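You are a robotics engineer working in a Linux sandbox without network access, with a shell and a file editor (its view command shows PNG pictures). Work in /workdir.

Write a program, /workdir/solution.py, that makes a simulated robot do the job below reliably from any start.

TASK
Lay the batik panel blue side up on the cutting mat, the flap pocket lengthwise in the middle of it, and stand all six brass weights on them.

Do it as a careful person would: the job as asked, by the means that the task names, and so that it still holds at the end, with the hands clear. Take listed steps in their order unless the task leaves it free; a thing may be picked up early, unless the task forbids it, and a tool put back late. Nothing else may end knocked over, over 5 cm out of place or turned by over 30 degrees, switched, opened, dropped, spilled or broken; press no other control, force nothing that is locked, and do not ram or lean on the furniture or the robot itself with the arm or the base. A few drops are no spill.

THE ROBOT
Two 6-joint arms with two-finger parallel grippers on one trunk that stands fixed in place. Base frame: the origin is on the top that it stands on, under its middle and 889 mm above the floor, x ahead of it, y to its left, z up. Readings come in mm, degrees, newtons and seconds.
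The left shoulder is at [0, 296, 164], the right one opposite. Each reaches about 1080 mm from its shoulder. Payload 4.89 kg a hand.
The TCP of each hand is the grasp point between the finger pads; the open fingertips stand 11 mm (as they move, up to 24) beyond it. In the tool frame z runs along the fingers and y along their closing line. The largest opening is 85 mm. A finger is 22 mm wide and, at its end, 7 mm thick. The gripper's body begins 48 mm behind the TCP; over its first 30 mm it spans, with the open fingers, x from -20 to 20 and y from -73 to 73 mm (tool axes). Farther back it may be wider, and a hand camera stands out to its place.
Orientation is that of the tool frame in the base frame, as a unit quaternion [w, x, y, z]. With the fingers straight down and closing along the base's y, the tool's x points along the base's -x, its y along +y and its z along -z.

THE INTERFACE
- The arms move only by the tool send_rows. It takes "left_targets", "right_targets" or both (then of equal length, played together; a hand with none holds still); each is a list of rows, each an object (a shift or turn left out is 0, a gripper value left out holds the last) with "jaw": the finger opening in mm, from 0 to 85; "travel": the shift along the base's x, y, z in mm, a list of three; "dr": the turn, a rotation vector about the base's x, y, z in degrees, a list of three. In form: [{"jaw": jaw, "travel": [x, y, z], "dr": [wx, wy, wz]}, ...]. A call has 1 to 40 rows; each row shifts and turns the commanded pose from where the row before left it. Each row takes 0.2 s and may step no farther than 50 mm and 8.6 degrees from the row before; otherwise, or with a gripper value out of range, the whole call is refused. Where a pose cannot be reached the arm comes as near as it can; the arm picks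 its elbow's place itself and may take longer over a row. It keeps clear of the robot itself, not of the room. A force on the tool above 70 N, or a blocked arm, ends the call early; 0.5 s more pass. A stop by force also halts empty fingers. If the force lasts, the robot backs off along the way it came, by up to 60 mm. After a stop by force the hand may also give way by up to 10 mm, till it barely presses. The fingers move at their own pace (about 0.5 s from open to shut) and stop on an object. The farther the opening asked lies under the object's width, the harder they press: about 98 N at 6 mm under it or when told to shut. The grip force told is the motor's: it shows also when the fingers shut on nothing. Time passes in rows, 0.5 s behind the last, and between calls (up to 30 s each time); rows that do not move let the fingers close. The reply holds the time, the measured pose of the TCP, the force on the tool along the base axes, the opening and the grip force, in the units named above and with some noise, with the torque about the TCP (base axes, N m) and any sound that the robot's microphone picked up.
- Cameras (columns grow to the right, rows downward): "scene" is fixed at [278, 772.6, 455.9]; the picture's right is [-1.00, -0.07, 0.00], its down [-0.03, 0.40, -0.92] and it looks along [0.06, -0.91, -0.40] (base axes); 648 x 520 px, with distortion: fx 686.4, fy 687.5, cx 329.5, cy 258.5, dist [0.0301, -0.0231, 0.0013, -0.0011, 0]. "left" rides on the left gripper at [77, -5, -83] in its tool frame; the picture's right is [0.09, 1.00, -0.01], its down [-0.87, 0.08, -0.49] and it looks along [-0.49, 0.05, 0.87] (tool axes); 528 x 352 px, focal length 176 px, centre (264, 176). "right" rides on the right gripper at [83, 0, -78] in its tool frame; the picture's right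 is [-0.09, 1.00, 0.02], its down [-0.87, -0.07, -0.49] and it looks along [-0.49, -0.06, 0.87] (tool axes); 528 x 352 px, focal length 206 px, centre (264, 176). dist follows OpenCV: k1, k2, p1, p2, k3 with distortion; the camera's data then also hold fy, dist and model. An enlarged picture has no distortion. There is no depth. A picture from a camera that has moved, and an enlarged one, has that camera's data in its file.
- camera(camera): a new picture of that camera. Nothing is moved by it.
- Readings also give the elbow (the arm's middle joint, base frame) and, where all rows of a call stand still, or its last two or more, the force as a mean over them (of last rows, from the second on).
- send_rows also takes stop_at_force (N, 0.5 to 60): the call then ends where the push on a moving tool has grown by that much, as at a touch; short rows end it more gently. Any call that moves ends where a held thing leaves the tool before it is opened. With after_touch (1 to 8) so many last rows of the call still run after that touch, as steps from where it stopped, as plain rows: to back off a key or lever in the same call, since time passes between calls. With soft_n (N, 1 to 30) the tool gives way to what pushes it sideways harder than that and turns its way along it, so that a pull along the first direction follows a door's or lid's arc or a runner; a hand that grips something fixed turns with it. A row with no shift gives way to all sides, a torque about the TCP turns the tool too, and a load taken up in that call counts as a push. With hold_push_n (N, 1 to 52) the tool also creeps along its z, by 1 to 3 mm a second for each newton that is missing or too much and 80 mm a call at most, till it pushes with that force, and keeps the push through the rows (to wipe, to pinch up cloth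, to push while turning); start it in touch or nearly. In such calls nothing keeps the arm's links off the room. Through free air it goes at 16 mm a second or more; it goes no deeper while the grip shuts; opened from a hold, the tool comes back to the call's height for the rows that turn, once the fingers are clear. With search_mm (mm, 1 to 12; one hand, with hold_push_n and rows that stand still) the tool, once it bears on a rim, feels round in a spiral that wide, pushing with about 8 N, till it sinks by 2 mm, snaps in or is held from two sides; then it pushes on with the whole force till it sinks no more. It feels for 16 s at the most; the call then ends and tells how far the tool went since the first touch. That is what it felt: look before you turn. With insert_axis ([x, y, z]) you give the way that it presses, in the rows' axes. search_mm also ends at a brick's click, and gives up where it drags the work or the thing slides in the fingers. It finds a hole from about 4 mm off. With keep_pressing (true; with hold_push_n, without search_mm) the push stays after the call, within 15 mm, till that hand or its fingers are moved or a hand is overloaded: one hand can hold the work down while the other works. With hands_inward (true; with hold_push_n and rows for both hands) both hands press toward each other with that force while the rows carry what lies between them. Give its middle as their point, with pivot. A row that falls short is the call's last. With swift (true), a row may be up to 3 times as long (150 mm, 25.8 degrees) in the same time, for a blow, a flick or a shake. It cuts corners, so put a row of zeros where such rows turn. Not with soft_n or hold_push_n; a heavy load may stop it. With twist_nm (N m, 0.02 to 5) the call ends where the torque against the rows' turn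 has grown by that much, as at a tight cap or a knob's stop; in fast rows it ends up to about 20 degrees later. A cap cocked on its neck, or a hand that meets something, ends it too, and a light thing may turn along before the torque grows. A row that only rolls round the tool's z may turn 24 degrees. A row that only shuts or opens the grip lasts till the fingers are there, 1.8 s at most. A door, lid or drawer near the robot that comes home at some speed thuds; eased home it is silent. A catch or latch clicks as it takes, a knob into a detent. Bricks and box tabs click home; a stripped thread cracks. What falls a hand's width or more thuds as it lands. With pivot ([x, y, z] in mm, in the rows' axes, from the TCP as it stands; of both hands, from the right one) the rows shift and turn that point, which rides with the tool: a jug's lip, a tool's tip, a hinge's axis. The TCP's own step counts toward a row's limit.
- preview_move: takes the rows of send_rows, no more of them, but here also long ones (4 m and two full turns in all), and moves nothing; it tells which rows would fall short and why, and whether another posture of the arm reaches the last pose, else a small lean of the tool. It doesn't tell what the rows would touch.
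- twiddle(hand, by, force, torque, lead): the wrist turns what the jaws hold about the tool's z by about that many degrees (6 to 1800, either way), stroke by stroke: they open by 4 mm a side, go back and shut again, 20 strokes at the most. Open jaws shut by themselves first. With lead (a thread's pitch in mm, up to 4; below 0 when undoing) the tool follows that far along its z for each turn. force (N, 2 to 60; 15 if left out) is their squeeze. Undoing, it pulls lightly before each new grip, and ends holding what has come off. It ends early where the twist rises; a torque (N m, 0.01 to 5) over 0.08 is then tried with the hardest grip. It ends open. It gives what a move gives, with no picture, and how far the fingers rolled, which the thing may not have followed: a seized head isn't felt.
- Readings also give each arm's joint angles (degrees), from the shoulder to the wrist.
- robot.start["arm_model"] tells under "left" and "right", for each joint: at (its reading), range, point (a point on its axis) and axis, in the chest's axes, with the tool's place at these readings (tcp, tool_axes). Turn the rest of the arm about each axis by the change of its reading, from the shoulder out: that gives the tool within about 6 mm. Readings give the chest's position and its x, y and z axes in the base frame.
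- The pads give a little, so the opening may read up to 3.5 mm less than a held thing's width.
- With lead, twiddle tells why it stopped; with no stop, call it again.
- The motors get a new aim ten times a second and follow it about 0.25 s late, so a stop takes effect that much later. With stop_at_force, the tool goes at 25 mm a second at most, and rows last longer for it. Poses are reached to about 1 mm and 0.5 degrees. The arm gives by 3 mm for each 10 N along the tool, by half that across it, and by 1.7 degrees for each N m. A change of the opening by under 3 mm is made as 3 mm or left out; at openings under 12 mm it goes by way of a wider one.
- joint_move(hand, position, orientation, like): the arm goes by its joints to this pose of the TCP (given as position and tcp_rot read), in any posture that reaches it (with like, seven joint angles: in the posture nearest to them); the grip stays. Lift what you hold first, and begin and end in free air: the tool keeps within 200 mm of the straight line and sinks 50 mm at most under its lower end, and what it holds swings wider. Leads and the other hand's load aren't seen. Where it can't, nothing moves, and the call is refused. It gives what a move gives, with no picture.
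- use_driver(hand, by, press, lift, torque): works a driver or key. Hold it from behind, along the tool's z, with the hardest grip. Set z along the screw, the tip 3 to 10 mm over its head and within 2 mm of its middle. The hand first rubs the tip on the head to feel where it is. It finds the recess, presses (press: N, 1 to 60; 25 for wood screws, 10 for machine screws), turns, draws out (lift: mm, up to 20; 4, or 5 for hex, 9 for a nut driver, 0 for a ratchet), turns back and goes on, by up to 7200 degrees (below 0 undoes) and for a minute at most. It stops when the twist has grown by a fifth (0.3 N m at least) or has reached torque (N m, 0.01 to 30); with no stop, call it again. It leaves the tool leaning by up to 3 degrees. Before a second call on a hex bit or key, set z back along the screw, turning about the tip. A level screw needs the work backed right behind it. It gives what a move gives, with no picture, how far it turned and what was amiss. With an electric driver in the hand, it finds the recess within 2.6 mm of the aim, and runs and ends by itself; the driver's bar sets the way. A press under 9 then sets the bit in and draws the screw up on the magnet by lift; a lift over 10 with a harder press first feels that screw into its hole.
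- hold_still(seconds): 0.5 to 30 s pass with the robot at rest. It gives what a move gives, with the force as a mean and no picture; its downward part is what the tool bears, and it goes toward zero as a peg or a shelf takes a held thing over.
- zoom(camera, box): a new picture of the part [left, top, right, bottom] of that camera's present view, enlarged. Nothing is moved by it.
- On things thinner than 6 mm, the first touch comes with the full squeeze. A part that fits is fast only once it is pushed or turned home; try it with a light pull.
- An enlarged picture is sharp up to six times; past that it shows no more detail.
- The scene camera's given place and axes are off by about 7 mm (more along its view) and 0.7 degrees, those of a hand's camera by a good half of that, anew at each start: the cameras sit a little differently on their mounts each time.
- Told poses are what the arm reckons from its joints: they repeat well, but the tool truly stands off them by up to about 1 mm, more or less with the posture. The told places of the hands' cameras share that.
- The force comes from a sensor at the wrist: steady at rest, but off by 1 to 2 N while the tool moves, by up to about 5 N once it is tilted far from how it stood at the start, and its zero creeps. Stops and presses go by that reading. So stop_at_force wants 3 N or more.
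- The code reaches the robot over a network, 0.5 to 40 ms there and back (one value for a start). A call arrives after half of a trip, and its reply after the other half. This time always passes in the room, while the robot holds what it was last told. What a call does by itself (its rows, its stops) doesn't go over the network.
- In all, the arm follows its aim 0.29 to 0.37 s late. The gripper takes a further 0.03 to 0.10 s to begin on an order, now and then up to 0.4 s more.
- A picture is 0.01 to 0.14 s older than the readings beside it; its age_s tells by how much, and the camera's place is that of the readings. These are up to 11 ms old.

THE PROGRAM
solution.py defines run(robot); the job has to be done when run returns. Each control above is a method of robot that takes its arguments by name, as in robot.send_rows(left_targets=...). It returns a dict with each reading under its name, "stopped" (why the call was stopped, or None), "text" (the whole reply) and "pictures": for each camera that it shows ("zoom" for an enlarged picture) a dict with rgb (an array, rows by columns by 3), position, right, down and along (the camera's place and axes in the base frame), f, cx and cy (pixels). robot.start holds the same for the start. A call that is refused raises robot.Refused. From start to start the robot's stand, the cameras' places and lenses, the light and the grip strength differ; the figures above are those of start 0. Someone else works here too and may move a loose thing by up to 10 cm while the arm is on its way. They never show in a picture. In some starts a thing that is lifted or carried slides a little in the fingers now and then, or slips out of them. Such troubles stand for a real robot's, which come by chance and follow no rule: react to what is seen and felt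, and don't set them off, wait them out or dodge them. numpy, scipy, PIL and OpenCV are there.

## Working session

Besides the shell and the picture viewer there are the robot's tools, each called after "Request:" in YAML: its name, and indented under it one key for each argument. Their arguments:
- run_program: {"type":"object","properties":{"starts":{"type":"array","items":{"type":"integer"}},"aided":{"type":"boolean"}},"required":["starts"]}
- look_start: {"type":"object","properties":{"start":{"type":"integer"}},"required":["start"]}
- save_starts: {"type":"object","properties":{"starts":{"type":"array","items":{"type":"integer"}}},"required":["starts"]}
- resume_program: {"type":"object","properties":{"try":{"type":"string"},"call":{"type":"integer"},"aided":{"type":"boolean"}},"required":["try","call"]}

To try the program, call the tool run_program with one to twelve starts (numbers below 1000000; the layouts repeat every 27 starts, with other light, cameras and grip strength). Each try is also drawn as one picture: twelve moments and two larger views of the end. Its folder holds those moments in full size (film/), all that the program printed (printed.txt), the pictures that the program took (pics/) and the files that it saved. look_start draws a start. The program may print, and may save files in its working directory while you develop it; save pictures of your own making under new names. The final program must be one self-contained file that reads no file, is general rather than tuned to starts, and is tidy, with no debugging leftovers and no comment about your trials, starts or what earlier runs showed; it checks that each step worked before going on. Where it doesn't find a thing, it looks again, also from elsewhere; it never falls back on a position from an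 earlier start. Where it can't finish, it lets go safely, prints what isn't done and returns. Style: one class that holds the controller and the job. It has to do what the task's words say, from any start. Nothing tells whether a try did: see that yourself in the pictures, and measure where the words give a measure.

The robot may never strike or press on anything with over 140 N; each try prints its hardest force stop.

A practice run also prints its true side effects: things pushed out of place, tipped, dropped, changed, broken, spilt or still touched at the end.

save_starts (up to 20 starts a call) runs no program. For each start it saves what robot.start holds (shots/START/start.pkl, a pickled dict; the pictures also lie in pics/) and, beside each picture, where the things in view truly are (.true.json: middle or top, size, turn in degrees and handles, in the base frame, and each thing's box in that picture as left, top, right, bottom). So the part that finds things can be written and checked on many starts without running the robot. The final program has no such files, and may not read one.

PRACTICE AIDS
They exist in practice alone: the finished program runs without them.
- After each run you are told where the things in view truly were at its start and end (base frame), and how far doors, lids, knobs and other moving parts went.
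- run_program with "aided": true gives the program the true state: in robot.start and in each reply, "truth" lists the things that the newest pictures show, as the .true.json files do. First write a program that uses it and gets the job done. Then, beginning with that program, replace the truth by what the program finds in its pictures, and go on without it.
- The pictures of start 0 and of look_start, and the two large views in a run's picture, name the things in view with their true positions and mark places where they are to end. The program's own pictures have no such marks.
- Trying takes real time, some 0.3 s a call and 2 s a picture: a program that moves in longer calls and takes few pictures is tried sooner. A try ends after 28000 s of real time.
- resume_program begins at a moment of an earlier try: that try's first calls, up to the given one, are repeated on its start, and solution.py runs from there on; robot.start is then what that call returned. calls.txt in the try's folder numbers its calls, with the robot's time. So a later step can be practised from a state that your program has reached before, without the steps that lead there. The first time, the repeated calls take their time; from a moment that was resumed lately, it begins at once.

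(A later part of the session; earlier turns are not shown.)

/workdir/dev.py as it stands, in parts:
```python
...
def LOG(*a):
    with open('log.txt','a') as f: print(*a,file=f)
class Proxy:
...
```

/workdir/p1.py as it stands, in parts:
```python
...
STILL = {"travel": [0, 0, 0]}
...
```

```bash
cd /workdir && cat p2.py p3.py dev.py e7.py; cat mont.py ov.py util.py
```

```text
# ---------------------------------------------------------------- controller and job

class PocketJob:
    """Drives the two arms through the job. The left hand's camera does the looking."""

    ASIDE = Pose([390.0, -470.0, 450.0], 0.0)
    FOLDED = Pose([170.0, -90.0, 600.0], 50.0)

    def __init__(self, robot):
        self.robot = robot
        self.reading = robot.start
        self.aim, self.turn = {}, {}
        for hand in HANDS:
            self.adopt_reading(hand)
        camera, to_tool = robot.start["pictures"]["left"], self.turn["left"].inv()
        self.lens = dict(camera, rgb=None)
        self.lens["position"] = to_tool.apply(camera["position"] - self.aim["left"].place)
        for axis in ("right", "down", "along"):
            self.lens[axis] = to_tool.apply(camera[axis])
        self.frame = np.array(camera["rgb"].shape[1::-1])
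        self.mount_error = np.zeros(6)
        self.mat_top = 0.0
        self.mat = self.panel = self.pocket = self.plan = None

    # ------------------------------------------------------------ moving

    def adopt_reading(self, hand):
        """Take the hand's commanded pose from its readings, allowing for the arm's give."""
        turn = Rotation.from_quat(np.roll(self.reading[hand + "_tcp_rot"], -1))
        _, closing, fingers = turn.as_matrix().T
        yaw = MIDDLE_YAW[hand] + wrap(bearing(closing) - 90 - MIDDLE_YAW[hand])
        lean = np.degrees(np.arctan2(-fingers[:2] @ axes(yaw)[0], -fingers[2]))
        give = np.multiply(self.reading[hand + "_ft_force"], [0.15, 0.15, 0.3])
        self.turn[hand] = turn
        self.aim[hand] = Pose(self.reading[hand + "_position"] - give, yaw, lean)

    def gap(self, hand):
        return self.reading[hand + "_finger_gap"]

    def send(self, rows, **options):
        """Play rows for one hand or both; False if the call was stopped."""
        self.reading = self.robot.send_rows(
            **{hand + "_targets": part for hand, part in rows.items()}, **options)
        return not self.reading["stopped"]

    def rows_to(self, hand, goal, count):
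        start, before, rows = self.aim[hand], self.turn[hand], []
        for yaw, lean in np.linspace(start[1:], goal[1:], count + 1)[1:]:
            after = attitude(yaw, lean)
            rows.append({"travel": ((goal.place - start.place) / count).tolist(),
                         "dr": (after * before.inv()).as_rotvec(degrees=True).tolist()})
            before = after
        return rows

    def move(self, goals, speed=220.0, jaw=None, **options):
        """Move hands together along straight lines; True if they all arrived."""
        count = 1
        for hand, goal in goals.items():
            start = self.aim[hand]
            count = max(count, np.linalg.norm(goal.place - start.place) / (0.2 * speed),
                        np.hypot(goal.yaw - start.yaw, goal.lean - start.lean) / 7.5)
        count = int(np.ceil(count))
        rows = {hand: self.rows_to(hand, goal, count) for hand, goal in goals.items()}
        if jaw is not None:
            for part in rows.values():
                part[0]["jaw"] = jaw
        whole = all(self.send({hand: part[k:k + 40] for hand, part in rows.items()}, **options)
                    for k in range(0, count, 40))
        arrived = whole
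        for hand, goal in goals.items():
            self.adopt_reading(hand)
            miss = np.linalg.norm(self.aim[hand].place - goal.place)
            twist = (self.turn[hand] * attitude(*goal[1:]).inv()).magnitude()
            if whole and miss < 4 and twist < 0.04:
                self.aim[hand] = goal._replace(place=np.array(goal.place, float))
                self.turn[hand] = attitude(*goal[1:])
            arrived = arrived and miss < 8
        return arrived

    def level(self, hand, z):
        """The hand's present pose at another height."""
        return self.aim[hand]._replace(place=at(self.aim[hand].place, z))

    def rise(self, hands, z, speed=220.0):
        low = {hand: self.level(hand, z) for hand in hands if self.aim[hand].place[2] < z - 1}
        return self.move(low, speed) if low else True

    def touch_down(self, hand, lowest, speed=15.0):
        """Lower a hand until it feels something; False if it felt nothing."""
        self.move({hand: self.level(hand, lowest)}, speed, stop_at_force=4)
        return bool(self.reading["stopped"])

    # ------------------------------------------------------------ looking

    def corrected(self, picture, error):
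        """The picture's camera data with the camera shifted and turned on its mount."""
        turn = picture["turn"]
        tilt = Rotation.from_rotvec(turn.apply(error[3:]), degrees=True)
        return dict(picture, position=picture["position"] + turn.apply(error[:3]),
                    **{axis: tilt.apply(picture[axis]) for axis in ("right", "down", "along")})

    def picture(self, middle=None, reach=None):
        """A picture from the left hand, enlarged to a region of the work top if one is given."""
        turn, box = self.turn["left"], np.zeros((2, 2))
        if middle is not None:
            region = [at(middle + np.multiply(reach, (i, k)), self.mat_top)
                      for i in (-1, 1) for k in (-1, 1)]
            pixels = project(self.lens, turn.inv().apply(region - self.aim["left"].place))
            box = np.clip([pixels.min(0), pixels.max(0)], 0, self.frame)
        if all(box[1] - box[0] > 30):
            taken = self.robot.zoom(camera="left", box=np.int32(box).ravel().tolist())
            taken = taken["pictures"]["zoom"]
        else:
            taken = self.robot.camera(camera="left")["pictures"]["left"]
        return self.corrected(dict(taken, turn=turn), self.mount_error)

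    def go_above(self, xy, height, yaw):
        """Carry the camera over a point, the finger-free part of its view looking down."""
        self.rise(HANDS, 200)
        if distance(self.aim["right"].place, self.ASIDE.place) > 20:
            self.rise(["right"], 400)
            self.move({"right": self.ASIDE})
        turn = attitude(yaw, 13.0)
        ray = turn.apply(self.lens["along"] - 0.29 * self.lens["down"])
        camera = at(xy, self.mat_top) + ray * height / ray[2]
        self.move({"left": Pose(camera - turn.apply(self.lens["position"]), yaw, 13.0)}, jaw=85)
        self.reading = self.robot.hold_still(seconds=0.5)

    def survey(self, names, xy):
        """Find the named things round a point, trying other viewpoints if need be."""
        for shift, height, yaw in (((0, 0), 470, 90), ((0, 80), 540, 60), ((-40, 0), 540, 0)):
            self.go_above(xy + shift, height, yaw)
            for reach in ((270, 200), (420, 330)):
                self.plan = plan_of(self.picture(xy, reach), self.mat_top)
                found = find_flats(self.plan)
                if all(found[name] and self.in_view(found[name]) for name in names):
                    for name in names:
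                        setattr(self, name, found[name])
                    return
        raise RuntimeError("could not make out the " + " and ".join(names))

    def in_view(self, flat):
        ends = to_base(flat, np.array([[1, 0], [-1, 0], [0, 1], [0, -1]]) * (flat.size / 2 + 8))
        rows, columns = cell(np.clip(ends, PLAN_XY[0, 0], PLAN_XY[-1, -1]))
        return all(self.plan[2][rows, columns] > 0.01)

    def get_bearings(self):
        """Find the things roughly, feel the mat's height and calibrate the camera on the mat."""
        self.rise(HANDS, 400)
        for xy in ((420, 100), (470, 250), (400, -50), (520, 100)):
            self.go_above(xy, 560, 0)
            found = find_flats(plan_of(self.picture(), self.mat_top))
            self.mat, self.panel = self.mat or found["mat"], self.panel or found["panel"]
            if self.mat and self.panel:
                break
        else:
            raise RuntimeError("could not find the mat and the panel's blue side")
        self.move({"left": Pose(at(self.mat.middle, 150), -45)}, jaw=0)
        self.move({"left": self.level("left", FINGERTIP + 30)})
        if not self.touch_down("left", FINGERTIP - 35):
            raise RuntimeError("could not feel the mat")
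        self.mat_top = self.reading["left_position"][2] - FINGERTIP
        views = []
        for shift, height, yaw in (((0, 30), 380, -90), ((-60, 170), 480, 0), ((0, 0), 470, 90)):
            self.go_above(self.mat.middle + shift, height, yaw)
            picture = self.picture(self.mat.middle, (250, 200))
            mat = find_flats(plan_of(picture, self.mat_top))["mat"]
            if mat and distance(mat.middle, self.mat.middle) < 30:
                views.append((picture, corners(mat)))
        if len(views) > 1:
            self.calibrate(views)

    def calibrate(self, views):
        """Find the error of the camera's mount that makes views of the same points agree."""
        def misfit(error):
            hits = []
            for picture, points in views:
                rays = np.c_[points, np.full(len(points), self.mat_top)] - picture["position"]
                true = self.corrected(picture, error)
                rays = sum(np.outer(rays @ picture[axis], true[axis])
                           for axis in ("right", "down", "along"))
                drop = self.mat_top - true["position"][2]
                hits.append(true["position"][:2] + rays[:, :2] * drop / rays[:, 2:])
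            return np.r_[np.ravel(hits - np.mean(hits, 0)), error / [4, 4, 6, 0.3, 0.3, 0.3]]

        self.mount_error = least_squares(misfit, np.zeros(6)).x

    # ------------------------------------------------------------ cloth

    def work_fingers(self, hand, openings, push, drift=(0.0, 0.0)):
        """Step the jaws through openings while they bear on cloth and the hand drifts along."""
        travel = (at(drift, 0) / len(openings)).tolist()
        rows = [{"jaw": float(opening), "travel": travel} for opening in openings]
        whole = self.send({hand: [STILL] + rows + [STILL]}, hold_push_n=push)
        self.adopt_reading(hand)
        return whole

    def pinch(self, hand, push, drift=(0.0, 0.0)):
        """Press the open fingers on cloth and gather a fold; True if one is held.

        The hand eases off the top before the full squeeze, which would wedge the cloth against it.
        """
        if not self.touch_down(hand, self.mat_top + 5):
            return False
        steps = int(self.gap(hand) // 8)
        self.work_fingers(hand, np.linspace(self.gap(hand), 9, steps + 1)[1:], push, drift)
        ease = self.reading[hand + "_position"][2] + 2.5 - self.aim[hand].place[2]
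        self.send({hand: [{"travel": [0, 0, float(ease)]}, STILL, STILL, {"jaw": 0}]})
        self.adopt_reading(hand)
        return self.holds_cloth(hand)

    def holds_cloth(self, hand):
        return 0.6 < self.gap(hand) < 20

    def pull_panel(self, target):
        """Draw the panel, and the pocket lying on it, to the target by its two leading corners."""
        panel, low = self.panel, self.mat_top + FINGERTIP
        inset = panel.size / 2 - [42, 18]
        grips = {"left": inset * [-1, -1], "right": inset * [1, -1]}
        inward = {"left": np.array([20.0, 0.0]), "right": np.array([-20.0, 0.0])}

        def poses(flat, z, gathered):
            return {hand: Pose(at(to_base(flat, grips[hand] + gathered * inward[hand]), z),
                               flat.heading + 90) for hand in HANDS}

        self.move({"left": poses(panel, low + 110, 0)["left"]}, jaw=45)
        self.move({"right": poses(panel, low + 200, 0)["right"]}, jaw=45)
        self.picture()
        self.move(poses(panel, low + 10, 0), 150)
        for hand in HANDS:
            self.pinch(hand, 8, inward[hand] @ axes(panel.heading))
        self.move(poses(panel, low + 28, 1.1), 50)
        self.move(poses(target, low + 28, 1.1), 90)
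        self.move(poses(target, low + 6, 1.0), 50)
        self.move(poses(target, low + 6, 0.3), 50, jaw=36)
        for hand in HANDS:
            self.touch_down(hand, self.mat_top + 10)
        self.robot.shot(at(self.mat.middle,0))
        rows = {hand: [STILL] + [{"travel": at(-0.15 * inward[hand] @ axes(target.heading), 0).tolist(), "jaw": jaw} for jaw in (40, 44, 48, 52, 56, 60)] for hand in HANDS}
        self.send(rows, hold_push_n=4)
        for hand in HANDS:
            self.adopt_reading(hand)
        self.robot.shot(at(self.mat.middle,0))
        self.rise(HANDS, low + 30, 60)


import pickle as _pk, time as _tm
np.set_printoptions(precision=1, suppress=True, linewidth=200)
def LOG(*a):
    with open('log.txt','a') as f: print(*a,file=f)
class Proxy:
    def __init__(s,r): s._r=r; s.start=r.start; s.Refused=r.Refused; s.n=0; s.T={}; s.W=[]
    def __getattr__(s,name):
        def call(**kw):
            t=_tm.time(); L=getattr(s._r,name)(**kw); s.n+=1
            W=[x for x in L.get('truth',[]) if 'brass' in x['name']]
            if W: s.W=W
            s.T.update({x['name'].split()[-1]:x for x in L.get('truth',[])})
            if name=='send_rows':
                hs=[h for h in HANDS if h+'_targets' in kw]
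                LOG(f"#{s.n} t{L['t']} ({_tm.time()-t:.0f})",*[f"{h[0]} {L[h+'_position']} F{L[h+'_ft_force']} g{L[h+'_finger_gap']}/{L[h+'_finger_force']:.0f}" for h in hs],*[f'{k[:4]}={v}' for k,v in kw.items() if 'targ' not in k],(L['stopped'] or '').split(';')[0].replace('stopped in ','').replace('the force on the tool changed by as much as was asked','touch'))
            elif name=='preview_move': LOG(f'#{s.n} pv',L['text'][:110])
            return L
        return call
    def show(s):
        for n in ('panel','pocket'):
            if n in s.T:
                t=s.T[n]; C=np.array(t['own_corners']); LOG('    true',n,np.int32(t['centre']),round(bearing(C[2]+C[3]-C[0]-C[1]),1),np.int32(C).tolist(),t['top_z'],t['lies_open'])
    def shot(s,c,r=300):
        if 'scene' not in s.__dict__: s.scene=s.camera(camera='scene')['pictures']['scene']
        uv=project(s.scene,c); k=r*s.scene['f']/np.linalg.norm(np.array(c)-s.scene['position'])
        b=[max(0,uv[0]-k),max(0,uv[1]-.8*k),min(648,uv[0]+k),min(520,uv[1]+.8*k)]
        s.zoom(camera='scene',box=[int(v) for v in b]); s.show()
def seen(j):
    for n in ('mat','panel','pocket'):
        f=getattr(j,n)
        if f: LOG('    seen',n,f.middle,round(f.heading,1),f.size,*(['true centre local',to_local(f,j.robot.T[n]['centre'][:2])] if n in j.robot.T else []))
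def state(j): LOG('STATE',j.robot.n,dict(mat_top=float(j.mat_top),mount_error=j.mount_error.round(2).tolist(),**{n:[getattr(j,n).middle.round(1).tolist(),round(float(getattr(j,n).heading),1),getattr(j,n).size.round(1).tolist()] for n in ('mat','panel','pocket') if getattr(j,n)}))
def resume(robot,S):
    R=Proxy(robot); st=dict(R.hold_still(seconds=0.5)); st['pictures']=R.camera(camera='left')['pictures']; R.start=st
    j=PocketJob(R); j.mat_top=S['mat_top']; j.mount_error=np.array(S['mount_error'])
    for n in ('mat','panel','pocket'): setattr(j,n,Flat(np.array(S[n][0]),S[n][1],np.array(S[n][2])))
    return R,j
def run(robot):
    V={898:1,744:2,999:3,924:4}[int(robot.start['pictures']['scene']['position'][0])]
    R=Proxy(robot); j=PocketJob(R); j.get_bearings()
    j.survey(['mat'],j.mat.middle); j.survey(['panel','pocket'],j.panel.middle+[-30,15]); LOG('BEGIN',V)
    j.pull_panel(Flat(to_base(j.mat,[5,4]),j.mat.heading+1,j.panel.size))
    j.survey(['mat','panel','pocket'],j.mat.middle+[-30,10]); R.shot(at(j.mat.middle,0)); state(j)
    low=j.mat_top+FINGERTIP; P=j.pocket; T=Flat(to_base(j.panel,[-28,0]),j.panel.heading,P.size); c=at(j.mat.middle,0)
    G={'left':[-36,0],'right':[P.size[0]/2-34,0]}; LE={'left':-8,'right':12}
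    def poses(f,z,k,hs=HANDS,sl=0): return {h:Pose(at(to_base(f,np.add(G[h],[k*LE[h]*0.42-sl*np.sign(LE[h]),0])),z),f.heading,k*LE[h]) for h in hs}
    def grab(h,f):
        j.move(poses(f,low+120,0,[h]),jaw=62); j.move(poses(f,low+16,0,[h]),150); return j.pinch(h,12)
    if V in (1,4):
        L=45 if V==1 else 100
        j.move(poses(P,low+120,0,['left']),jaw=62); j.move(poses(P,low+200,0,['right']),jaw=62); j.move(poses(P,low+18,0),150)
        j.touch_down('left',low-10); j.pinch('right',12); j.pinch('left',12); R.shot(c)
        j.move(poses(P,low+L,0.5,sl=3),60); R.shot(c); j.move(poses(T,low+L,1,sl=3),80); R.shot(c)
        j.move(poses(T,low+14,1),50); j.move(poses(T,low+14,1),jaw=62); j.rise(HANDS,low+60,100)
    elif V==2:
        grab('left',P); R.shot(c); j.move(poses(P,low+100,0,['left']),60); R.shot(c); j.move(poses(T,low+100,0,['left']),50); R.shot(c)
        j.move(poses(T,low+14,0,['left']),50); j.move(poses(T,low+14,0,['left']),jaw=62); j.rise(HANDS,low+60,100)
    else:
        G['left']=G['right']
        grab('left',P); R.shot(c); j.move(poses(P,low+50,0,['left']),60); R.shot(c); j.move(poses(T,low+50,0,['left']),50); R.shot(c)
        j.move(poses(T,low+14,0,['left']),50); j.move(poses(T,low+14,0,['left']),jaw=62); j.rise(HANDS,low+60,100)
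    j.survey(['mat','panel','pocket'],j.mat.middle+[-30,10]); seen(j); R.shot(c); state(j)
import sys,glob,numpy as np
from PIL import Image, ImageDraw
def mont(fs,out='m0.png',cols=3,w=600):
    ims=[Image.open(f).convert('RGB') for f in fs]
    ims=[i.resize((w,int(i.height*w/i.width))) for i in ims]; h=max(i.height for i in ims)
    M=Image.new('RGB',(w*min(cols,len(ims)),h*((len(ims)+cols-1)//cols)))
    for k,(i,f) in enumerate(zip(ims,fs)):
        ImageDraw.Draw(i).text((3,3),f.replace('runs/','').replace('pics/',''),fill=(255,255,0)); M.paste(i,(k%cols*w,k//cols*h))
    M.save(out)
if __name__=='__main__':
    mont([f for p in sys.argv[3:] for f in sorted(glob.glob(p))],cols=int(sys.argv[1]),w=int(sys.argv[2]))
from p1 import *
from PIL import Image
def overlay(plan,F,c,rx=280,ry=280,spots=()):
    im=np.uint8(255*np.clip(cv2.cvtColor(np.dstack([plan[0]%360,plan[1],plan[2]]),cv2.COLOR_HSV2RGB),0,1))
    for n,f in F.items():
        if f is None: continue
        d=(outside_pocket if n=='pocket' else outside_box)(f,PLAN_XY)
        im[np.abs(d)<0.6]=dict(mat=(255,0,0),panel=(255,255,0),pocket=(255,0,255))[n]
    for s in spots:
        q=tuple(int(v) for v in (s[0]-PLAN_ORIGIN)[::-1]); cv2.circle(im,q,20,(0,255,255),1); cv2.putText(im,' '.join(f'{100*v:.0f}' for v in s[1:]),(q[0]+22,q[1]),0,.4,(0,255,255))
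    im=np.pad(im,((300,300),(300,300),(0,0)))
    r,k=np.int32(np.array(c[:2])-PLAN_ORIGIN)+300
    return im[r-rx:r+rx,k-ry:k+ry]
import numpy as np, cv2, json, pickle
from PIL import Image
def load(path):
    d=json.load(open(path.replace('.png','.json'))); d={k:(np.array(v) if isinstance(v,list) else v) for k,v in d.items()}
    d['rgb']=np.array(Image.open(path).convert('RGB')); return d
def project(p,X):
    d=np.asarray(X,float)-p['position']; z=d@p['along']; x=d@p['right']/z; y=d@p['down']/z
    if 'dist' in p:
        k1,k2,p1,p2,k3=p['dist']; r=x*x+y*y; g=1+k1*r+k2*r*r+k3*r**3
        x,y=x*g+2*p1*x*y+p2*(r+2*x*x), y*g+p1*(r+2*y*y)+2*p2*x*y
    return np.stack([p['cx']+p['f']*x,p['cy']+p.get('fy',p['f'])*y],-1)
def ortho(p,x0,x1,y0,y1,z,res=1.0):
    xs,ys=np.meshgrid(np.arange(x0,x1,res),np.arange(y0,y1,res),indexing='ij')
    uv=project(p,np.stack([xs,ys,np.full_like(xs,z,dtype=float)],-1)).astype(np.float32)-0.5
    return cv2.remap(p['rgb'],uv[...,0],uv[...,1],cv2.INTER_CUBIC)
```

```bash
cd /workdir && ls runs; for d in runs/010_*; do echo == $d; grep -A22 BEGIN $d/log.txt | cut -c1-220; done
```

```text
002_start1
003_start0
003_start3
004_start8
005_start8
006_start10
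006_start2
006_start4
006_start6
006_start8
006_start9
007_start10
007_start28
007_start31
007_start33
007_start38
007_start7
008_start7
009_start38
009_start6
009_start7
009_start8
010_start2
010_start6
010_start8
010_start9
== runs/010_start2
BEGIN 4
#25 t32.7 (2) l [340.4, 185.6, 134.3] F[-0.3, -0.3, -0.2] g45.4/0 
#26 t36.8 (3) r [590.9, 176.9, 225.6] F[0.0, 0.1, 0.2] g45.4/0 
#28 t38.9 (1) l [341.0, 185.8, 34.4] F[0.1, -0.2, -0.1] g45.4/0 r [590.8, 176.5, 35.5] F[0.4, -0.1, 0.2] g45.4/0 
#29 t40.8 (3) l [340.7, 185.9, 21.2] F[-0.8, 0.1, 1.7] g45.4/0 stop=4 row 7 (left hand): touch
#30 t42.8 (11) l [360.9, 184.5, 23.4] F[0.6, -1.5, 8.2] g7.9/1 hold=8 
#31 t44.5 (8) l [360.6, 184.8, 26.7] F[-0.3, -0.1, 0.0] g3.2/16 
#32 t46.6 (7) r [591.2, 176.5, 21.2] F[-0.4, 0.2, 1.6] g45.4/0 stop=4 row 8 (right hand): touch
#33 t48.7 (11) r [572.1, 177.9, 23.4] F[3.1, -1.2, 7.1] g10.8/8 hold=8 
#34 t50.3 (8) r [570.8, 178.0, 24.3] F[0.8, 0.2, 0.3] g10.1/17 
#35 t51.7 (8) l [363.0, 184.5, 52.9] F[-0.2, -0.1, -1.1] g3.2/16 r [568.5, 175.8, 52.5] F[0.4, -0.1, -0.5] g10.1/16 
#36 t56.1 (27) l [328.3, -146.3, 52.4] F[0.0, 0.6, -0.1] g3.2/16 r [534.8, -152.7, 52.4] F[-0.2, 0.6, -0.2] g10.1/16 
#37 t57.4 (9) l [326.9, -146.1, 30.9] F[-0.4, -0.2, 0.4] g3.2/16 r [536.9, -152.6, 30.8] F[0.2, 0.0, 0.5] g10.1/16 
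#38 t58.4 (6) l [313.3, -145.9, 31.2] F[0.5, -0.3, -0.1] g36.4/0 r [551.0, -153.1, 30.6] F[-0.2, 0.4, 0.3] g36.0/0 
#39 t59.7 (4) l [313.1, -146.2, 26.7] F[-0.3, -0.2, 1.9] g36.4/0 stop=4 row 4 (left hand): touch
#40 t61.0 (5) r [550.8, -153.1, 26.5] F[0.1, 0.1, 1.1] g36.0/0 stop=4 row 4 (right hand): touch
    true panel [439 -41   3] -3.2 [[283, 103, 2], [269, -166, 2], [593, -180, 3], [622, 80, 2]] 13.0 1.0
    true pocket [390 -33   6] -34.3 [[291, 139, 1], [195, -3, -1], [449, -193, 5], [561, -29, 6]] 13.0 1.0
#43 t63.1 (12) l [295.6, -145.4, 22.1] F[2.4, -0.1, 2.1] g60.8/1 r [568.3, -153.6, 22.4] F[0.0, -0.2, 0.9] g60.5/1 hold=4 
    true panel [437 -42   3] -3.7 [[282, 103, 2], [260, -166, 2], [595, -185, 5], [621, 78, 2]] 10.0 1.0
    true pocket [388 -33   6] -35.0 [[291, 140, 1], [193, -1, -1], [445, -194, 4], [559, -31, 6]] 13.0 1.0
#45 t64.3 (4) l [295.0, -145.4, 54.4] F[0.1, -0.4, -0.9] g60.5/0 r [569.3, -153.7, 55.0] F[0.1, 0.0, 0.1] g60.5/0 
#46 t65.8 (1) l [295.1, -145.3, 200.2] F[0.2, 0.3, -0.2] g60.5/0 r [568.7, -153.8, 199.5] F[0.2, 0.3, -0.3] g60.5/0 
== runs/010_start6
BEGIN 2
#25 t33.2 (2) l [301.9, 227.7, 136.5] F[-0.2, 0.9, -0.6] g44.9/0 
#26 t38.4 (3) r [552.1, 226.4, 227.0] F[-0.1, -0.3, -0.3] g45.3/0 
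#28 t40.6 (1) l [302.3, 227.8, 37.0] F[-0.1, 1.0, -0.2] g44.9/0 r [552.3, 226.8, 36.6] F[0.0, -0.5, -0.1] g45.3/0 
#29 t42.5 (3) l [302.8, 227.8, 22.8] F[-0.5, 0.5, 0.1] g45.3/0 stop=4 row 7 (left hand): touch
#30 t43.9 (7) l [308.5, 227.3, 25.8] F[2.5, 0.8, 1.3] g14.7/0 hold=8 row 5 (left hand): the force on the tool passed its limit at 104 N (the readings are from after the stop)
#31 t44.5 (4) l [308.3, 227.5, 25.8] F[-0.1, 1.0, 1.3] g14.7/0 row 1 (left hand): the force on the tool passed its limit at 81 N (the readings are from after the stop)
#32 t46.6 (7) r [552.5, 226.9, 22.6] F[-0.3, -1.1, 1.6] g45.3/0 stop=4 row 8 (right hand): touch
#33 t48.7 (10) r [535.0, 227.0, 24.9] F[4.3, -0.3, 7.4] g7.6/3 hold=8 
#34 t50.5 (9) r [532.0, 226.5, 25.7] F[-0.3, -0.2, 1.9] g2.8/73 
#35 t52.8 (12) l [323.0, 227.9, 54.4] F[-0.3, 1.4, -0.7] g14.7/0 r [530.2, 227.1, 54.5] F[-0.5, -0.6, -0.2] g2.8/73 
#36 t57.3 (28) l [304.4, -104.7, 54.0] F[0.0, 1.4, -0.4] g14.7/0 r [511.0, -94.2, 54.0] F[0.6, 0.0, -0.4] g2.8/72 
#37 t58.5 (9) l [302.4, -104.4, 32.0] F[0.0, 0.9, 0.0] g14.7/0 r [513.5, -94.3, 32.8] F[0.0, 0.2, 2.0] g2.8/72 
#38 t59.6 (7) l [288.7, -105.7, 32.6] F[-0.1, 1.2, -0.8] g36.1/0 r [527.8, -93.7, 32.2] F[-0.1, -0.4, -0.1] g36.1/0 
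#39 t61.0 (6) l [288.5, -105.5, 25.3] F[0.6, 0.9, 0.4] g36.1/0 stop=4 row 5 (left hand): touch
#40 t62.4 (7) r [528.3, -93.8, 27.6] F[-0.1, -0.5, 1.7] g36.1/0 stop=4 row 4 (right hand): touch
    true panel [486  57   3] -33.8 [[426, 260, 0], [268, 40, 4], [547, -134, 4], [697, 66, -34]] 17.0 1.0
    true pocket [449  89   7] -65.3 [[452, 287, 0], [296, 215, 0], [417, -79, 6], [597, 4, 7]] 15.0 1.0
#43 t64.5 (13) l [271.4, -105.9, 21.3] F[2.3, 1.1, 3.0] g60.0/1 r [546.1, -93.1, 23.2] F[-1.2, -0.6, 2.2] g60.5/0 hold=4 
    true panel [491  57   2] -32.2 [[423, 258, 0], [274, 33, 4], [560, -139, 4], [699, 76, -42]] 17.0 1.0
    true pocket [452  88   7] -63.0 [[448, 286, 0], [295, 208, 0], [427, -81, 6], [604, 9, 7]] 15.0 1.0
#45 t66.0 (5) l [270.3, -105.8, 56.5] F[-0.2, 0.9, -0.5] g60.0/0 r [545.8, -93.1, 56.6] F[-0.3, -0.3, -0.3] g60.0/0 
#46 t67.4 (1) l [270.3, -106.0, 200.4] F[0.4, 0.9, -0.9] g60.0/0 r [545.6, -93.3, 200.7] F[0.4, 0.1, -0.1] g60.0/0 
== runs/010_start8
BEGIN 1
#25 t32.9 (2) l [310.6, 141.7, 137.1] F[-0.1, 0.1, 0.5] g45.2/0 
#26 t37.3 (3) r [561.4, 119.2, 227.0] F[0.4, 0.4, -0.3] g45.2/0 
#28 t40.2 (2) l [311.3, 141.7, 36.7] F[-0.1, -0.3, 0.7] g45.2/0 r [561.6, 118.9, 37.2] F[0.2, 0.4, 0.4] g45.2/0 
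#29 t42.1 (3) l [311.1, 141.9, 23.1] F[-0.2, 0.2, 2.1] g45.2/0 stop=4 row 7 (left hand): touch
#30 t44.1 (10) l [330.3, 139.8, 25.5] F[-0.2, 0.1, 4.0] g10.4/18 hold=8 row 7 (left hand): the force on the tool passed its limit at 82 N (the readings are from after the stop)
#31 t46.4 (11) l [330.4, 139.7, 28.5] F[0.3, 0.1, 0.4] g3.2/50 
#32 t48.2 (7) r [560.7, 119.7, 23.7] F[0.2, -0.2, 1.9] g45.2/0 stop=4 row 7 (right hand): touch
#33 t50.9 (15) r [541.7, 121.9, 25.9] F[2.1, 0.4, 8.2] g9.9/21 hold=8 
#34 t52.5 (7) r [541.5, 121.3, 26.7] F[1.1, 0.4, 0.8] g8.4/42 
#35 t53.7 (7) l [332.3, 138.5, 55.4] F[-0.6, 0.2, 0.0] g3.2/50 r [538.7, 122.0, 54.4] F[0.4, 0.1, -0.4] g8.4/42 
#36 t58.2 (28) l [280.3, -192.1, 54.6] F[-0.2, 0.2, 0.0] g3.2/50 r [487.4, -198.0, 54.4] F[-0.1, 0.2, 0.2] g8.4/43 
#37 t59.4 (9) l [278.7, -191.8, 33.1] F[-0.5, -0.3, 0.9] g3.2/50 r [489.7, -197.4, 33.4] F[0.2, 0.2, 0.5] g8.4/42 
#38 t60.4 (5) l [264.6, -191.6, 32.9] F[-0.1, -0.3, 0.1] g36.0/0 r [503.7, -198.4, 32.8] F[-0.4, 0.6, 0.2] g36.4/0 
#39 t61.8 (5) l [264.6, -191.5, 28.2] F[-0.2, 0.1, 1.4] g36.0/0 stop=4 row 4 (left hand): touch
#40 t63.1 (5) r [504.2, -198.3, 28.7] F[0.2, 0.2, 1.0] g36.4/0 stop=4 row 4 (right hand): touch
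    true panel [390 -88   4] -1.8 [[230, 52, 4], [224, -218, 4], [546, -224, 4], [570, 37, 4]] 16.0 1.0
    true pocket [341 -80   7] -33.4 [[239, 90, 3], [145, -53, 0], [402, -239, 6], [511, -73, 7]] 15.0 1.0
#43 t65.1 (12) l [246.7, -191.0, 24.3] F[0.7, 0.1, 0.6] g60.1/1 r [521.6, -198.8, 24.7] F[-1.0, 0.2, 0.8] g60.1/0 hold=4 
    true panel [389 -88   4] -2.2 [[230, 53, 4], [218, -218, 4], [550, -227, 6], [570, 36, 4]] 16.0 1.0
    true pocket [340 -80   7] -33.6 [[239, 90, 3], [144, -52, 0], [401, -240, 6], [511, -74, 7]] 15.0 1.0
#45 t66.4 (4) l [246.7, -191.1, 56.6] F[-0.2, 0.0, -0.4] g60.1/0 r [521.6, -198.9, 57.0] F[-0.1, 0.0, -0.2] g60.1/0 
#46 t67.8 (1) l [246.6, -190.9, 199.8] F[0.1, -0.3, -0.2] g60.1/0 r [520.8, -198.9, 200.3] F[-0.1, 0.5, 0.1] g60.1/0 
== runs/010_start9
BEGIN 3
#25 t32.3 (1) l [332.1, 142.4, 131.2] F[-0.6, 1.1, 0.5] g45.1/0 
#26 t36.0 (2) r [581.8, 91.8, 220.2] F[-0.3, -0.5, 0.0] g45.1/0 
#28 t38.1 (1) l [332.9, 142.7, 31.2] F[0.2, 1.0, 1.2] g45.1/0 r [581.9, 92.1, 30.5] F[0.3, -0.3, 0.0] g45.1/0 
#29 t40.0 (4) l [332.9, 142.8, 17.3] F[-0.2, 0.6, 1.8] g45.1/1 stop=4 row 7 (left hand): touch
#30 t41.5 (8) l [342.3, 140.6, 19.6] F[-0.3, 0.1, 2.4] g15.1/0 hold=8 row 5 (left hand): the force on the tool passed its limit at 93 N (the readings are from after the stop)
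#31 t43.2 (4) l [341.9, 140.7, 22.2] F[-0.3, -0.6, -0.2] g0.0/58 
#32 t45.1 (4) r [582.0, 91.9, 17.1] F[-0.2, -0.4, 1.9] g45.1/0 stop=4 row 7 (right hand): touch
#33 t47.1 (11) r [565.1, 95.9, 19.2] F[4.2, -0.4, 7.3] g10.5/14 hold=8 
#34 t49.0 (8) r [562.5, 96.0, 20.0] F[1.0, 0.2, 0.7] g7.6/60 
#35 t50.2 (6) l [355.3, 138.0, 48.9] F[0.0, 0.6, -0.1] g0.0/58 r [561.2, 95.4, 48.8] F[0.0, 0.6, -0.7] g7.6/59 
#36 t54.6 (25) l [268.3, -177.8, 48.2] F[-0.1, -0.1, 0.6] g0.0/58 r [476.0, -214.4, 48.1] F[0.3, 0.7, -0.2] g7.1/56 
#37 t55.8 (6) l [266.1, -178.0, 27.4] F[0.1, 0.3, 0.9] g0.0/59 r [477.7, -214.4, 27.0] F[0.0, -0.2, 0.3] g7.1/56 
#38 t56.8 (5) l [251.6, -175.0, 26.8] F[0.3, 0.1, 0.4] g35.9/0 r [491.7, -217.2, 26.5] F[-0.1, -0.4, 0.1] g35.9/0 
#39 t58.2 (6) l [252.0, -175.3, 19.6] F[-0.2, 0.0, 0.5] g35.9/0 stop=4 row 5 (left hand): touch
#40 t59.5 (9) r [492.0, -217.1, 22.3] F[-0.2, -0.2, 1.8] g35.9/1 stop=4 row 4 (right hand): touch
    true panel [481 -61  -3] -43.8 [[456, 150, -6], [264, -40, -2], [509, -266, -1], [693, -86, -37]] 8.0 1.0
    true pocket [450 -23   1] -74.8 [[486, 171, -6], [320, 126, -6], [390, -183, 0], [582, -131, 2]] 9.0 1.0
#43 t61.5 (14) l [234.1, -172.4, 15.6] F[0.4, -0.4, 1.7] g60.1/1 r [509.5, -219.9, 18.4] F[-0.2, -0.3, 1.4] g60.1/1 hold=4 
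    true panel [485 -61  -3] -42.5 [[454, 149, -6], [267, -46, -2], [520, -269, 0], [695, -80, -43]] 8.0 1.0
    true pocket [452 -24   1] -73.3 [[483, 171, -6], [319, 122, -5], [397, -186, 0], [587, -129, 2]] 9.0 1.0
#45 t62.8 (3) l [233.8, -172.3, 51.4] F[0.2, 0.4, 0.3] g60.1/0 r [509.6, -219.7, 50.8] F[0.4, -0.2, -0.5] g59.6/0 
#46 t64.2 (1) l [233.8, -172.2, 200.8] F[-0.2, 0.2, 0.2] g60.1/0 r [509.1, -220.3, 199.7] F[0.3, -0.6, -0.4] g59.6/0 
```

```bash
cd /workdir && ls runs/010_start28 runs/010_start28/pics; cat runs/004_start8/log.txt 2>/dev/null | cut -c1-200 | head -40; cat runs/004_start8/printed.txt | cut -c1-200| head -50; cat e3.py
```

```text
     panel [448, 243, 0] [[297, 392, 0], [264, 123, 0], [607, 97, 0], [635, 359, 0]] 0.0 1.0
     pocket [399, 253, 4] [[306, 428, 0], [205, 289, 0], [453, 91, 2], [570, 251, 3]] 11.0 1.0
t4.5 real3 l [304.9, 138.7, 148.4] F[0.4, -0.1, 0.3] gap 45.2/0.1 r [570.1, 117.2, 250.1] F[-0.2, -0.1, 0.4] gap 45.2/0.0 
t6.9 real2 l [304.7, 137.9, 39.2] F[-0.1, -0.2, 0.3] gap 45.2/0.1 r [567.9, 119.2, 39.0] F[0.9, 0.5, 0.0] gap 45.2/0.1 
t8.7 real4 l [305.1, 137.6, 23.0] F[-0.2, -0.3, 1.8] gap 45.2/0.3 stopped in row 6 (left hand): the force on the tool changed by as much as was asked; the commanded pose now lies on the row's line, as
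t11.3 real17 l [304.7, 137.6, 26.2] F[0.4, -0.4, 2.5] gap 2.8/45.5 
t13.2 real14 r [568.4, 119.3, 23.7] F[0.1, 0.1, 1.6] gap 45.2/0.1 stopped in row 7 (right hand): the force on the tool changed by as much as was asked; the commanded pose now lies on the row's line, a
t19.4 real39 r [566.7, 119.9, 26.0] F[-4.2, 1.6, 9.2] gap 6.4/5.8 
t: 19.4
left_position: [306.3, 137.1, 25.4]
left_tcp_rot: [0.001, 0.733, 0.68, 0.002]
left_ft_force: [2.9, -1.0, 2.1]
left_mean force: [2.58, -0.87, 2.5]
left_torque: [0.05, -0.16, -0.05]
left_finger_gap: 2.8
left_finger_force: 45.8
left_joint angles: [28.1, 3.4, 0.0, 141.7, 145.3, 90.2, -66.2]
left_elbow: [78.8, 402.1, 588.0]
right_position: [566.7, 119.9, 26.0]
right_tcp_rot: [0.002, -0.681, 0.732, 0.002]
right_ft_force: [-4.2, 1.6, 9.2]
right_mean force: [-3.24, 0.5, 8.11]
right_torque: [-0.01, 0.28, 0.0]
right_finger_gap: 6.4
right_finger_force: 5.8
right_joint angles: [36.3, 43.6, 0.0, 77.9, 121.6, 89.8, -49.6]
right_elbow: [292.1, -240.9, 472.0]
right joints allow a turn about the tool's z of: [220.0, -120.0]
chest position: [-0.0, -0.1, 164.0]
chest axes: [[1.0, 0.0, 0.0002], [0.0, 1.0, 0.0], [-0.0002, 0.0, 1.0]]
     panel [443, 237, 0] [[295, 389, 0], [279, 122, 0], [580, 91, 1], [633, 345, 0]] 12.0 1.0
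     pocket [395, 248, 4] [[307, 426, 0], [201, 290, 0], [443, 84, 2], [565, 241, 4]] 11.0 1.0
t20.6 real10 l [306.6, 138.1, 53.3] F[9.0, -0.5, -1.0] gap 2.8/45.6 r [566.4, 117.9, 48.3] F[-8.5, 1.5, -0.3] gap 2.8/50.2 
     panel [445, 233, 9] [[299, 386, 0], [290, 121, 7], [576, 90, 16], [635, 340, 7]] 40.0 0.99
     pocket [397, 245, 10] [[310, 422, 0], [204, 288, 3], [444, 83, 30], [567, 236, 4]] 39.0 1.0
t22.8 real25 l [284.1, 30.0, 53.8] F[11.8, -1.3, -0.3] gap 2.8/45.8 r [545.5, 9.9, 53.7] F[-11.4, 2.1, -0.1] gap 2.8/49.7 
     panel [424, 125, 10] [[280, 279, 0], [267, 14, 8], [555, -18, 21], [616, 229, 1]] 40.0 0.99
     pocket [376, 137, 11] [[292, 315, 0], [184, 182, 2], [422, -25, 33], [547, 126, 5]] 43.0 1.0
t25.1 real20 l [261.3, -78.0, 53.2] F[12.7, -0.6, -0.2] gap 2.8/46.1 r [523.5, -97.6, 54.0] F[-12.2, 1.6, 0.6] gap 2.8/49.9 
     panel [402, 17, 11] [[257, 171, 0], [245, -94, 7], [533, -126, 22], [593, 123, 2]] 40.0 0.99
     pocket [354, 30, 13] [[269, 207, 0], [161, 74, 3], [400, -133, 33], [524, 19, 8]] 43.0 1.0
t27.3 real19 l [237.9, -188.6, 53.9] F[14.2, -0.9, 0.0] gap 2.8/45.6 r [500.6, -208.2, 53.3] F[-13.6, 1.5, -0.5] gap 2.8/50.2 
     panel [379, -94, 12] [[233, 60, 4], [222, -205, 8], [510, -236, 21], [570, 12, 5]] 40.0 0.99
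     pocket [330, -81, 13] [[245, 96, 3], [138, -37, 2], [377, -244, 32], [501, -92, 8]] 43.0 1.0
t28.5 real10 l [237.5, -189.2, 30.9] F[13.9, -1.9, 0.6] gap 2.8/45.9 r [500.3, -209.3, 30.4] F[-13.8, 1.7, 1.1] gap 2.8/49.5 
t31.0 real17 l [239.9, -189.3, 29.5] F[-0.3, -0.5, 0.4] gap 45.2/0.1 r [497.0, -209.1, 30.1] F[0.5, -0.1, 0.4] gap 45.2/0.1 
t32.6 real2 l [230.2, -188.4, 150.9] F[-0.3, -0.2, -0.2] gap 45.2/0.2 r [509.0, -209.2, 151.3] F[0.2, 0.5, 0.3] gap 45.2/0.0 
     panel [378, -92, 4] [[233, 63, 4], [199, -205, 4], [520, -243, 7], [570, 15, 4]] 18.0 1.0
     pocket [330, -79, 7] [[245, 99, 2], [138, -34, 0], [376, -244, 6], [501, -89, 7]] 15.0 1.0
def run(robot):
    j = J(robot); j.show()
    key=int(robot.start['pictures']['scene']['position'][0])
    # (distance from bottom, lateral, closing: 0 across / 90 along, jaw, push)
    s,l,cl,jaw,push={898:(300,0,0,65,14),953:(300,0,-90,65,14),999:(215,0,0,65,14),924:(150,0,0,80,20),744:(150,0,-90,80,20),825:(25,0,0,65,14)}[key]
    print('PARAM',s,l,cl,jaw,push)
    C=np.array(j.T['pocket']['own_corners'])[:,:2]; z=j.T['mat']['foot_top_z'][0]
    bot=(C[2]+C[3])/2; u=unit(bot-(C[0]+C[1])/2); v=np.array([-u[1],u[0]]); yaw=np.degrees(np.arctan2(u[1],u[0]))
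    a=bot-s*u+l*v; h='left'
    j.move({h:(at(a,z+150),ori(yaw+cl),jaw)})
    j.move({h:(at(a,z+40),ori(yaw+cl),jaw)})
    j.pinch(h,z,push); j.shot(at(a,z),120)
    def rel(d,n): j.send({h:[dict(travel=(np.array(d)/n).tolist())]*n})
    rel([0,0,70],4); j.shot(at(a,z),250)
    rel([0,0,-68],4); j.send({h:[{'jaw':jaw}]}); rel([0,0,100],3); j.shot(at(a,z),250)ls: cannot access 'runs/010_start28': No such file or directory
ls: cannot access 'runs/010_start28/pics': No such file or directory
```

```bash
cd /workdir && sed -n 25,34p runs/010_start6/calls.txt | cut -c1-250; nproc; cat > e8.py <<'EOF'
def run(robot):
    R=Proxy(robot)
    def z(): R.zoom(camera='left',box=[184,130,344,240])
    z()
    for jaw in (38,30.6,23.4,16.2,9):
        L=R.send_rows(left_targets=[{'jaw':jaw,'travel':[4,0,0]}],hold_push_n=8); LOG(L['left_torque']); z()
    LOG(L['text'])
EOF
cat p1.py p2.py p3.py dev.py e8.py > solution.py
```

```text
25 33.2 s send_rows
26 38.4 s send_rows
27 38.4 s camera
28 40.6 s send_rows
29 42.5 s send_rows
30 43.9 s send_rows
31 44.5 s send_rows
32 46.6 s send_rows
33 48.7 s send_rows
34 50.5 s send_rows
2
```

Request:
resume_program:
  try: "runs/010_start6"
  call: 29
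  aided: true

```text
start 6: the program ran to its end; ended at 49 s after 11 calls; force stops 1, the hardest at 99 N; side effects: bag panel is still touched; picture: runs/011_start6/film.png
truly, at the start (base frame, mm): batik panel middle [431.0, 341.0, 0.0], its own corners [[269.0, 479.0, 0.0], [257.0, 207.0, 0.0], [600.0, 207.0, 0.0], [609.0, 470.0, 0.0]], 100% lying open; flap pocket middle [382.0, 347.0, 3.0], its own corners [[276.0, 515.0, 0.0], [185.0, 369.0, 0.0], [447.0, 189.0, 2.0], [553.0, 358.0, 3.0]], 100% lying open; brass pattern weight middle [224.0, -225.0, 17.0], turned 92.0 degrees; brass pattern weight middle [277.0, -224.0, 17.0], turned -89.0 degrees; brass pattern weight middle [330.0, -223.0, 17.0], turned -89.0 degrees; brass pattern weight middle [383.0, -221.0, 17.0], turned -89.0 degrees; brass pattern weight middle [435.0, -220.0, 17.0], turned -89.0 degrees; brass pattern weight middle [488.0, -219.0, 17.0], turned -89.0 degrees; green cutting mat middle [398.0, 11.0, 1.0], turned -88.0 degrees; small spray bottle middle [414.0, -425.0, 111.0], turned 162.0 degrees; wooden weight tray middle [356.0, -222.0, 4.0], turned -89.0 degrees
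truly, at the end (base frame, mm): batik panel middle [431.0, 340.0, 0.0], its own corners [[269.0, 477.0, 0.0], [258.0, 209.0, 0.0], [600.0, 207.0, 0.0], [608.0, 470.0, 0.0]], 100% lying open; flap pocket middle [382.0, 347.0, 3.0], its own corners [[276.0, 514.0, 0.0], [185.0, 368.0, 0.0], [447.0, 189.0, 2.0], [552.0, 357.0, 3.0]], 100% lying open; brass pattern weight middle [224.0, -225.0, 17.0], turned 92.0 degrees; brass pattern weight middle [277.0, -224.0, 17.0], turned -89.0 degrees; brass pattern weight middle [435.0, -220.0, 17.0], turned -89.0 degrees; brass pattern weight middle [488.0, -219.0, 17.0], turned -89.0 degrees; green cutting mat middle [398.0, 11.0, 1.0], turned -88.0 degrees
```

```bash
cd /workdir && cut -c1-250 runs/011_start6/log.txt | head -14; ls runs/011_start6/pics; python mont.py 3 520 'runs/011_start6/pics/*zoom.png'
```

```text
#2 t44.1 (7) l [305.8, 227.6, 23.8] F[-0.2, 0.6, 2.0] g36.8/0 hold=8 
[-0.09, 0.1, -0.02]
#4 t44.9 (4) l [309.6, 227.5, 24.4] F[-0.1, 0.6, 1.5] g29.7/1 hold=8 
[-0.03, 0.18, 0.0]
#6 t46.5 (8) l [314.0, 227.6, 24.9] F[0.8, 0.2, 4.3] g22.8/2 hold=8 
[-0.18, -0.02, -0.01]
#8 t47.5 (5) l [316.5, 227.5, 26.2] F[0.5, 0.7, 1.6] g14.7/0 hold=8 row 1 (left hand): the force on the tool passed its limit at 99 N (the readings are from after the stop)
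[-0.12, 0.04, -0.01]
#10 t49.0 (6) l [320.5, 227.6, 25.0] F[0.9, -0.1, 4.4] g8.7/0 hold=8 
[-0.09, 0.04, 0.0]
t: 49.0
left_position: [320.5, 227.6, 25.0]
left_tcp_rot: [-0.002, -0.705, 0.709, -0.001]
left_ft_force: [0.9, -0.1, 4.4]
037_zoom.json
037_zoom.png
040_zoom.json
040_zoom.png
042_zoom.json
042_zoom.png
044_zoom.json
044_zoom.png
046_zoom.json
046_zoom.png
048_zoom.json
048_zoom.png
```

View /workdir/m0.png

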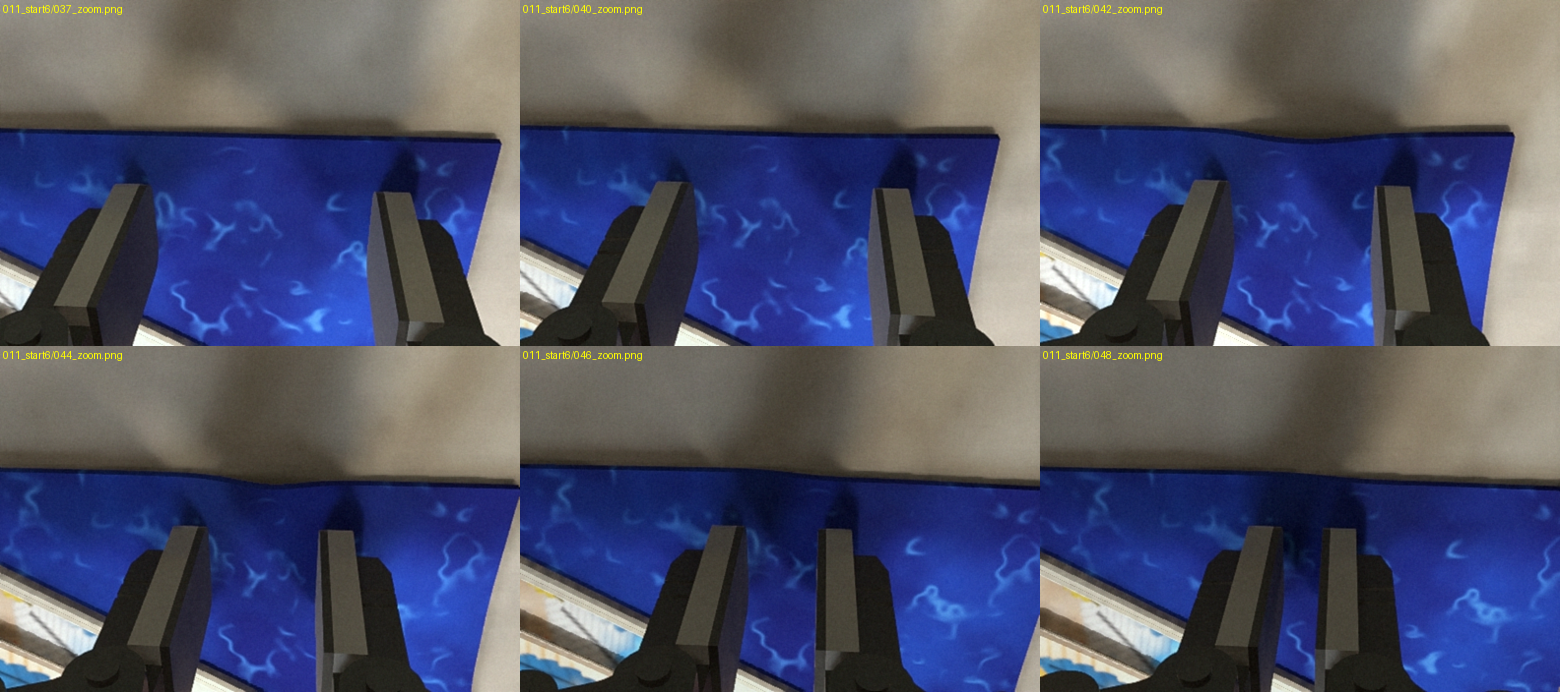

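```bash
cd /workdir && cat > e8.py <<'EOF'
def run(robot):
    R=Proxy(robot)
    def z(): R.zoom(camera='left',box=[184,130,344,240])
    L=R.send_rows(left_targets=[STILL]*5,hold_push_n=14); LOG(L['left_mean force'])
    z()
    for jaw in (38,30.6,23.4,16.2,9):
        L=R.send_rows(left_targets=[{'jaw':jaw,'travel':[4,0,0]},STILL,STILL,STILL],hold_push_n=14); LOG(L['left_torque'],L.get('left_mean force')); z()
EOF
cat p1.py p2.py p3.py dev.py e8.py > solution.py
```

```text
(no output)
```

Request:
resume_program:
  try: "runs/010_start6"
  call: 29

```text
start 6: the program ran to its end; ended at 50 s after 12 calls; force stops 3, the hardest at 91 N; side effects: bag panel is still touched; picture: runs/012_start6/film.png
truly, at the start (base frame, mm): batik panel middle [431.0, 341.0, 0.0], its own corners [[269.0, 479.0, 0.0], [257.0, 207.0, 0.0], [600.0, 207.0, 0.0], [609.0, 470.0, 0.0]], 100% lying open; flap pocket middle [382.0, 347.0, 3.0], its own corners [[276.0, 515.0, 0.0], [185.0, 369.0, 0.0], [447.0, 189.0, 2.0], [553.0, 358.0, 3.0]], 100% lying open; brass pattern weight middle [224.0, -225.0, 17.0], turned 92.0 degrees; brass pattern weight middle [277.0, -224.0, 17.0], turned -89.0 degrees; brass pattern weight middle [330.0, -223.0, 17.0], turned -89.0 degrees; brass pattern weight middle [383.0, -221.0, 17.0], turned -89.0 degrees; brass pattern weight middle [435.0, -220.0, 17.0], turned -89.0 degrees; brass pattern weight middle [488.0, -219.0, 17.0], turned -89.0 degrees; green cutting mat middle [398.0, 11.0, 1.0], turned -88.0 degrees; small spray bottle middle [414.0, -425.0, 111.0], turned 162.0 degrees; wooden weight tray middle [356.0, -222.0, 4.0], turned -89.0 degrees
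truly, at the end (base frame, mm): batik panel middle [429.0, 339.0, 0.0], its own corners [[269.0, 479.0, 0.0], [253.0, 209.0, 0.0], [596.0, 203.0, 0.0], [608.0, 466.0, 0.0]], 100% lying open; flap pocket middle [380.0, 346.0, 3.0], its own corners [[276.0, 515.0, 0.0], [184.0, 371.0, 0.0], [443.0, 187.0, 2.0], [551.0, 354.0, 3.0]], 100% lying open; brass pattern weight middle [224.0, -225.0, 17.0], turned 92.0 degrees; brass pattern weight middle [277.0, -224.0, 17.0], turned -89.0 degrees; brass pattern weight middle [488.0, -219.0, 17.0], turned -89.0 degrees; green cutting mat middle [398.0, 11.0, 1.0], turned -88.0 degrees
```

```bash
cd /workdir && cut -c1-250 runs/012_start6/log.txt | head -14; python mont.py 3 420 'runs/012_start6/pics/*zoom.png'
```

```text
#1 t44.2 (4) l [302.8, 227.7, 22.2] F[-3.8, 1.2, 15.2] g45.5/4 hold=14 
[-2.85, 0.66, 12.89]
#3 t45.7 (7) l [306.7, 227.7, 23.9] F[0.8, 0.7, 3.1] g35.6/1 hold=14 
[-0.09, 0.18, -0.02] [-3.41, 1.11, 15.64]
#5 t46.5 (4) l [306.7, 227.5, 24.6] F[0.0, 0.8, 1.0] g29.9/0 hold=14 row 2 (left hand): the force on the tool passed its limit at 91 N (the readings are from after the stop)
[-0.14, 0.05, -0.01] None
#7 t47.9 (7) l [311.2, 228.1, 24.2] F[-0.1, -0.7, 24.2] g23.2/6 hold=14 
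[-0.11, 0.37, 0.0] [-4.25, 0.18, 14.88]
#9 t48.5 (3) l [311.3, 227.5, 25.4] F[0.2, 1.6, 1.2] g15.2/0 hold=14 row 1 (left hand): the force on the tool passed its limit at 80 N (the readings are from after the stop)
[-0.23, 0.0, -0.03] None
#11 t50.0 (7) l [315.7, 227.4, 25.5] F[-0.2, 0.3, 0.8] g8.5/0 hold=14 row 4 (left hand): the force on the tool passed its limit at 88 N (the readings are from after the stop)
[-0.06, -0.03, 0.0] [-5.16, 1.46, 15.8]
```

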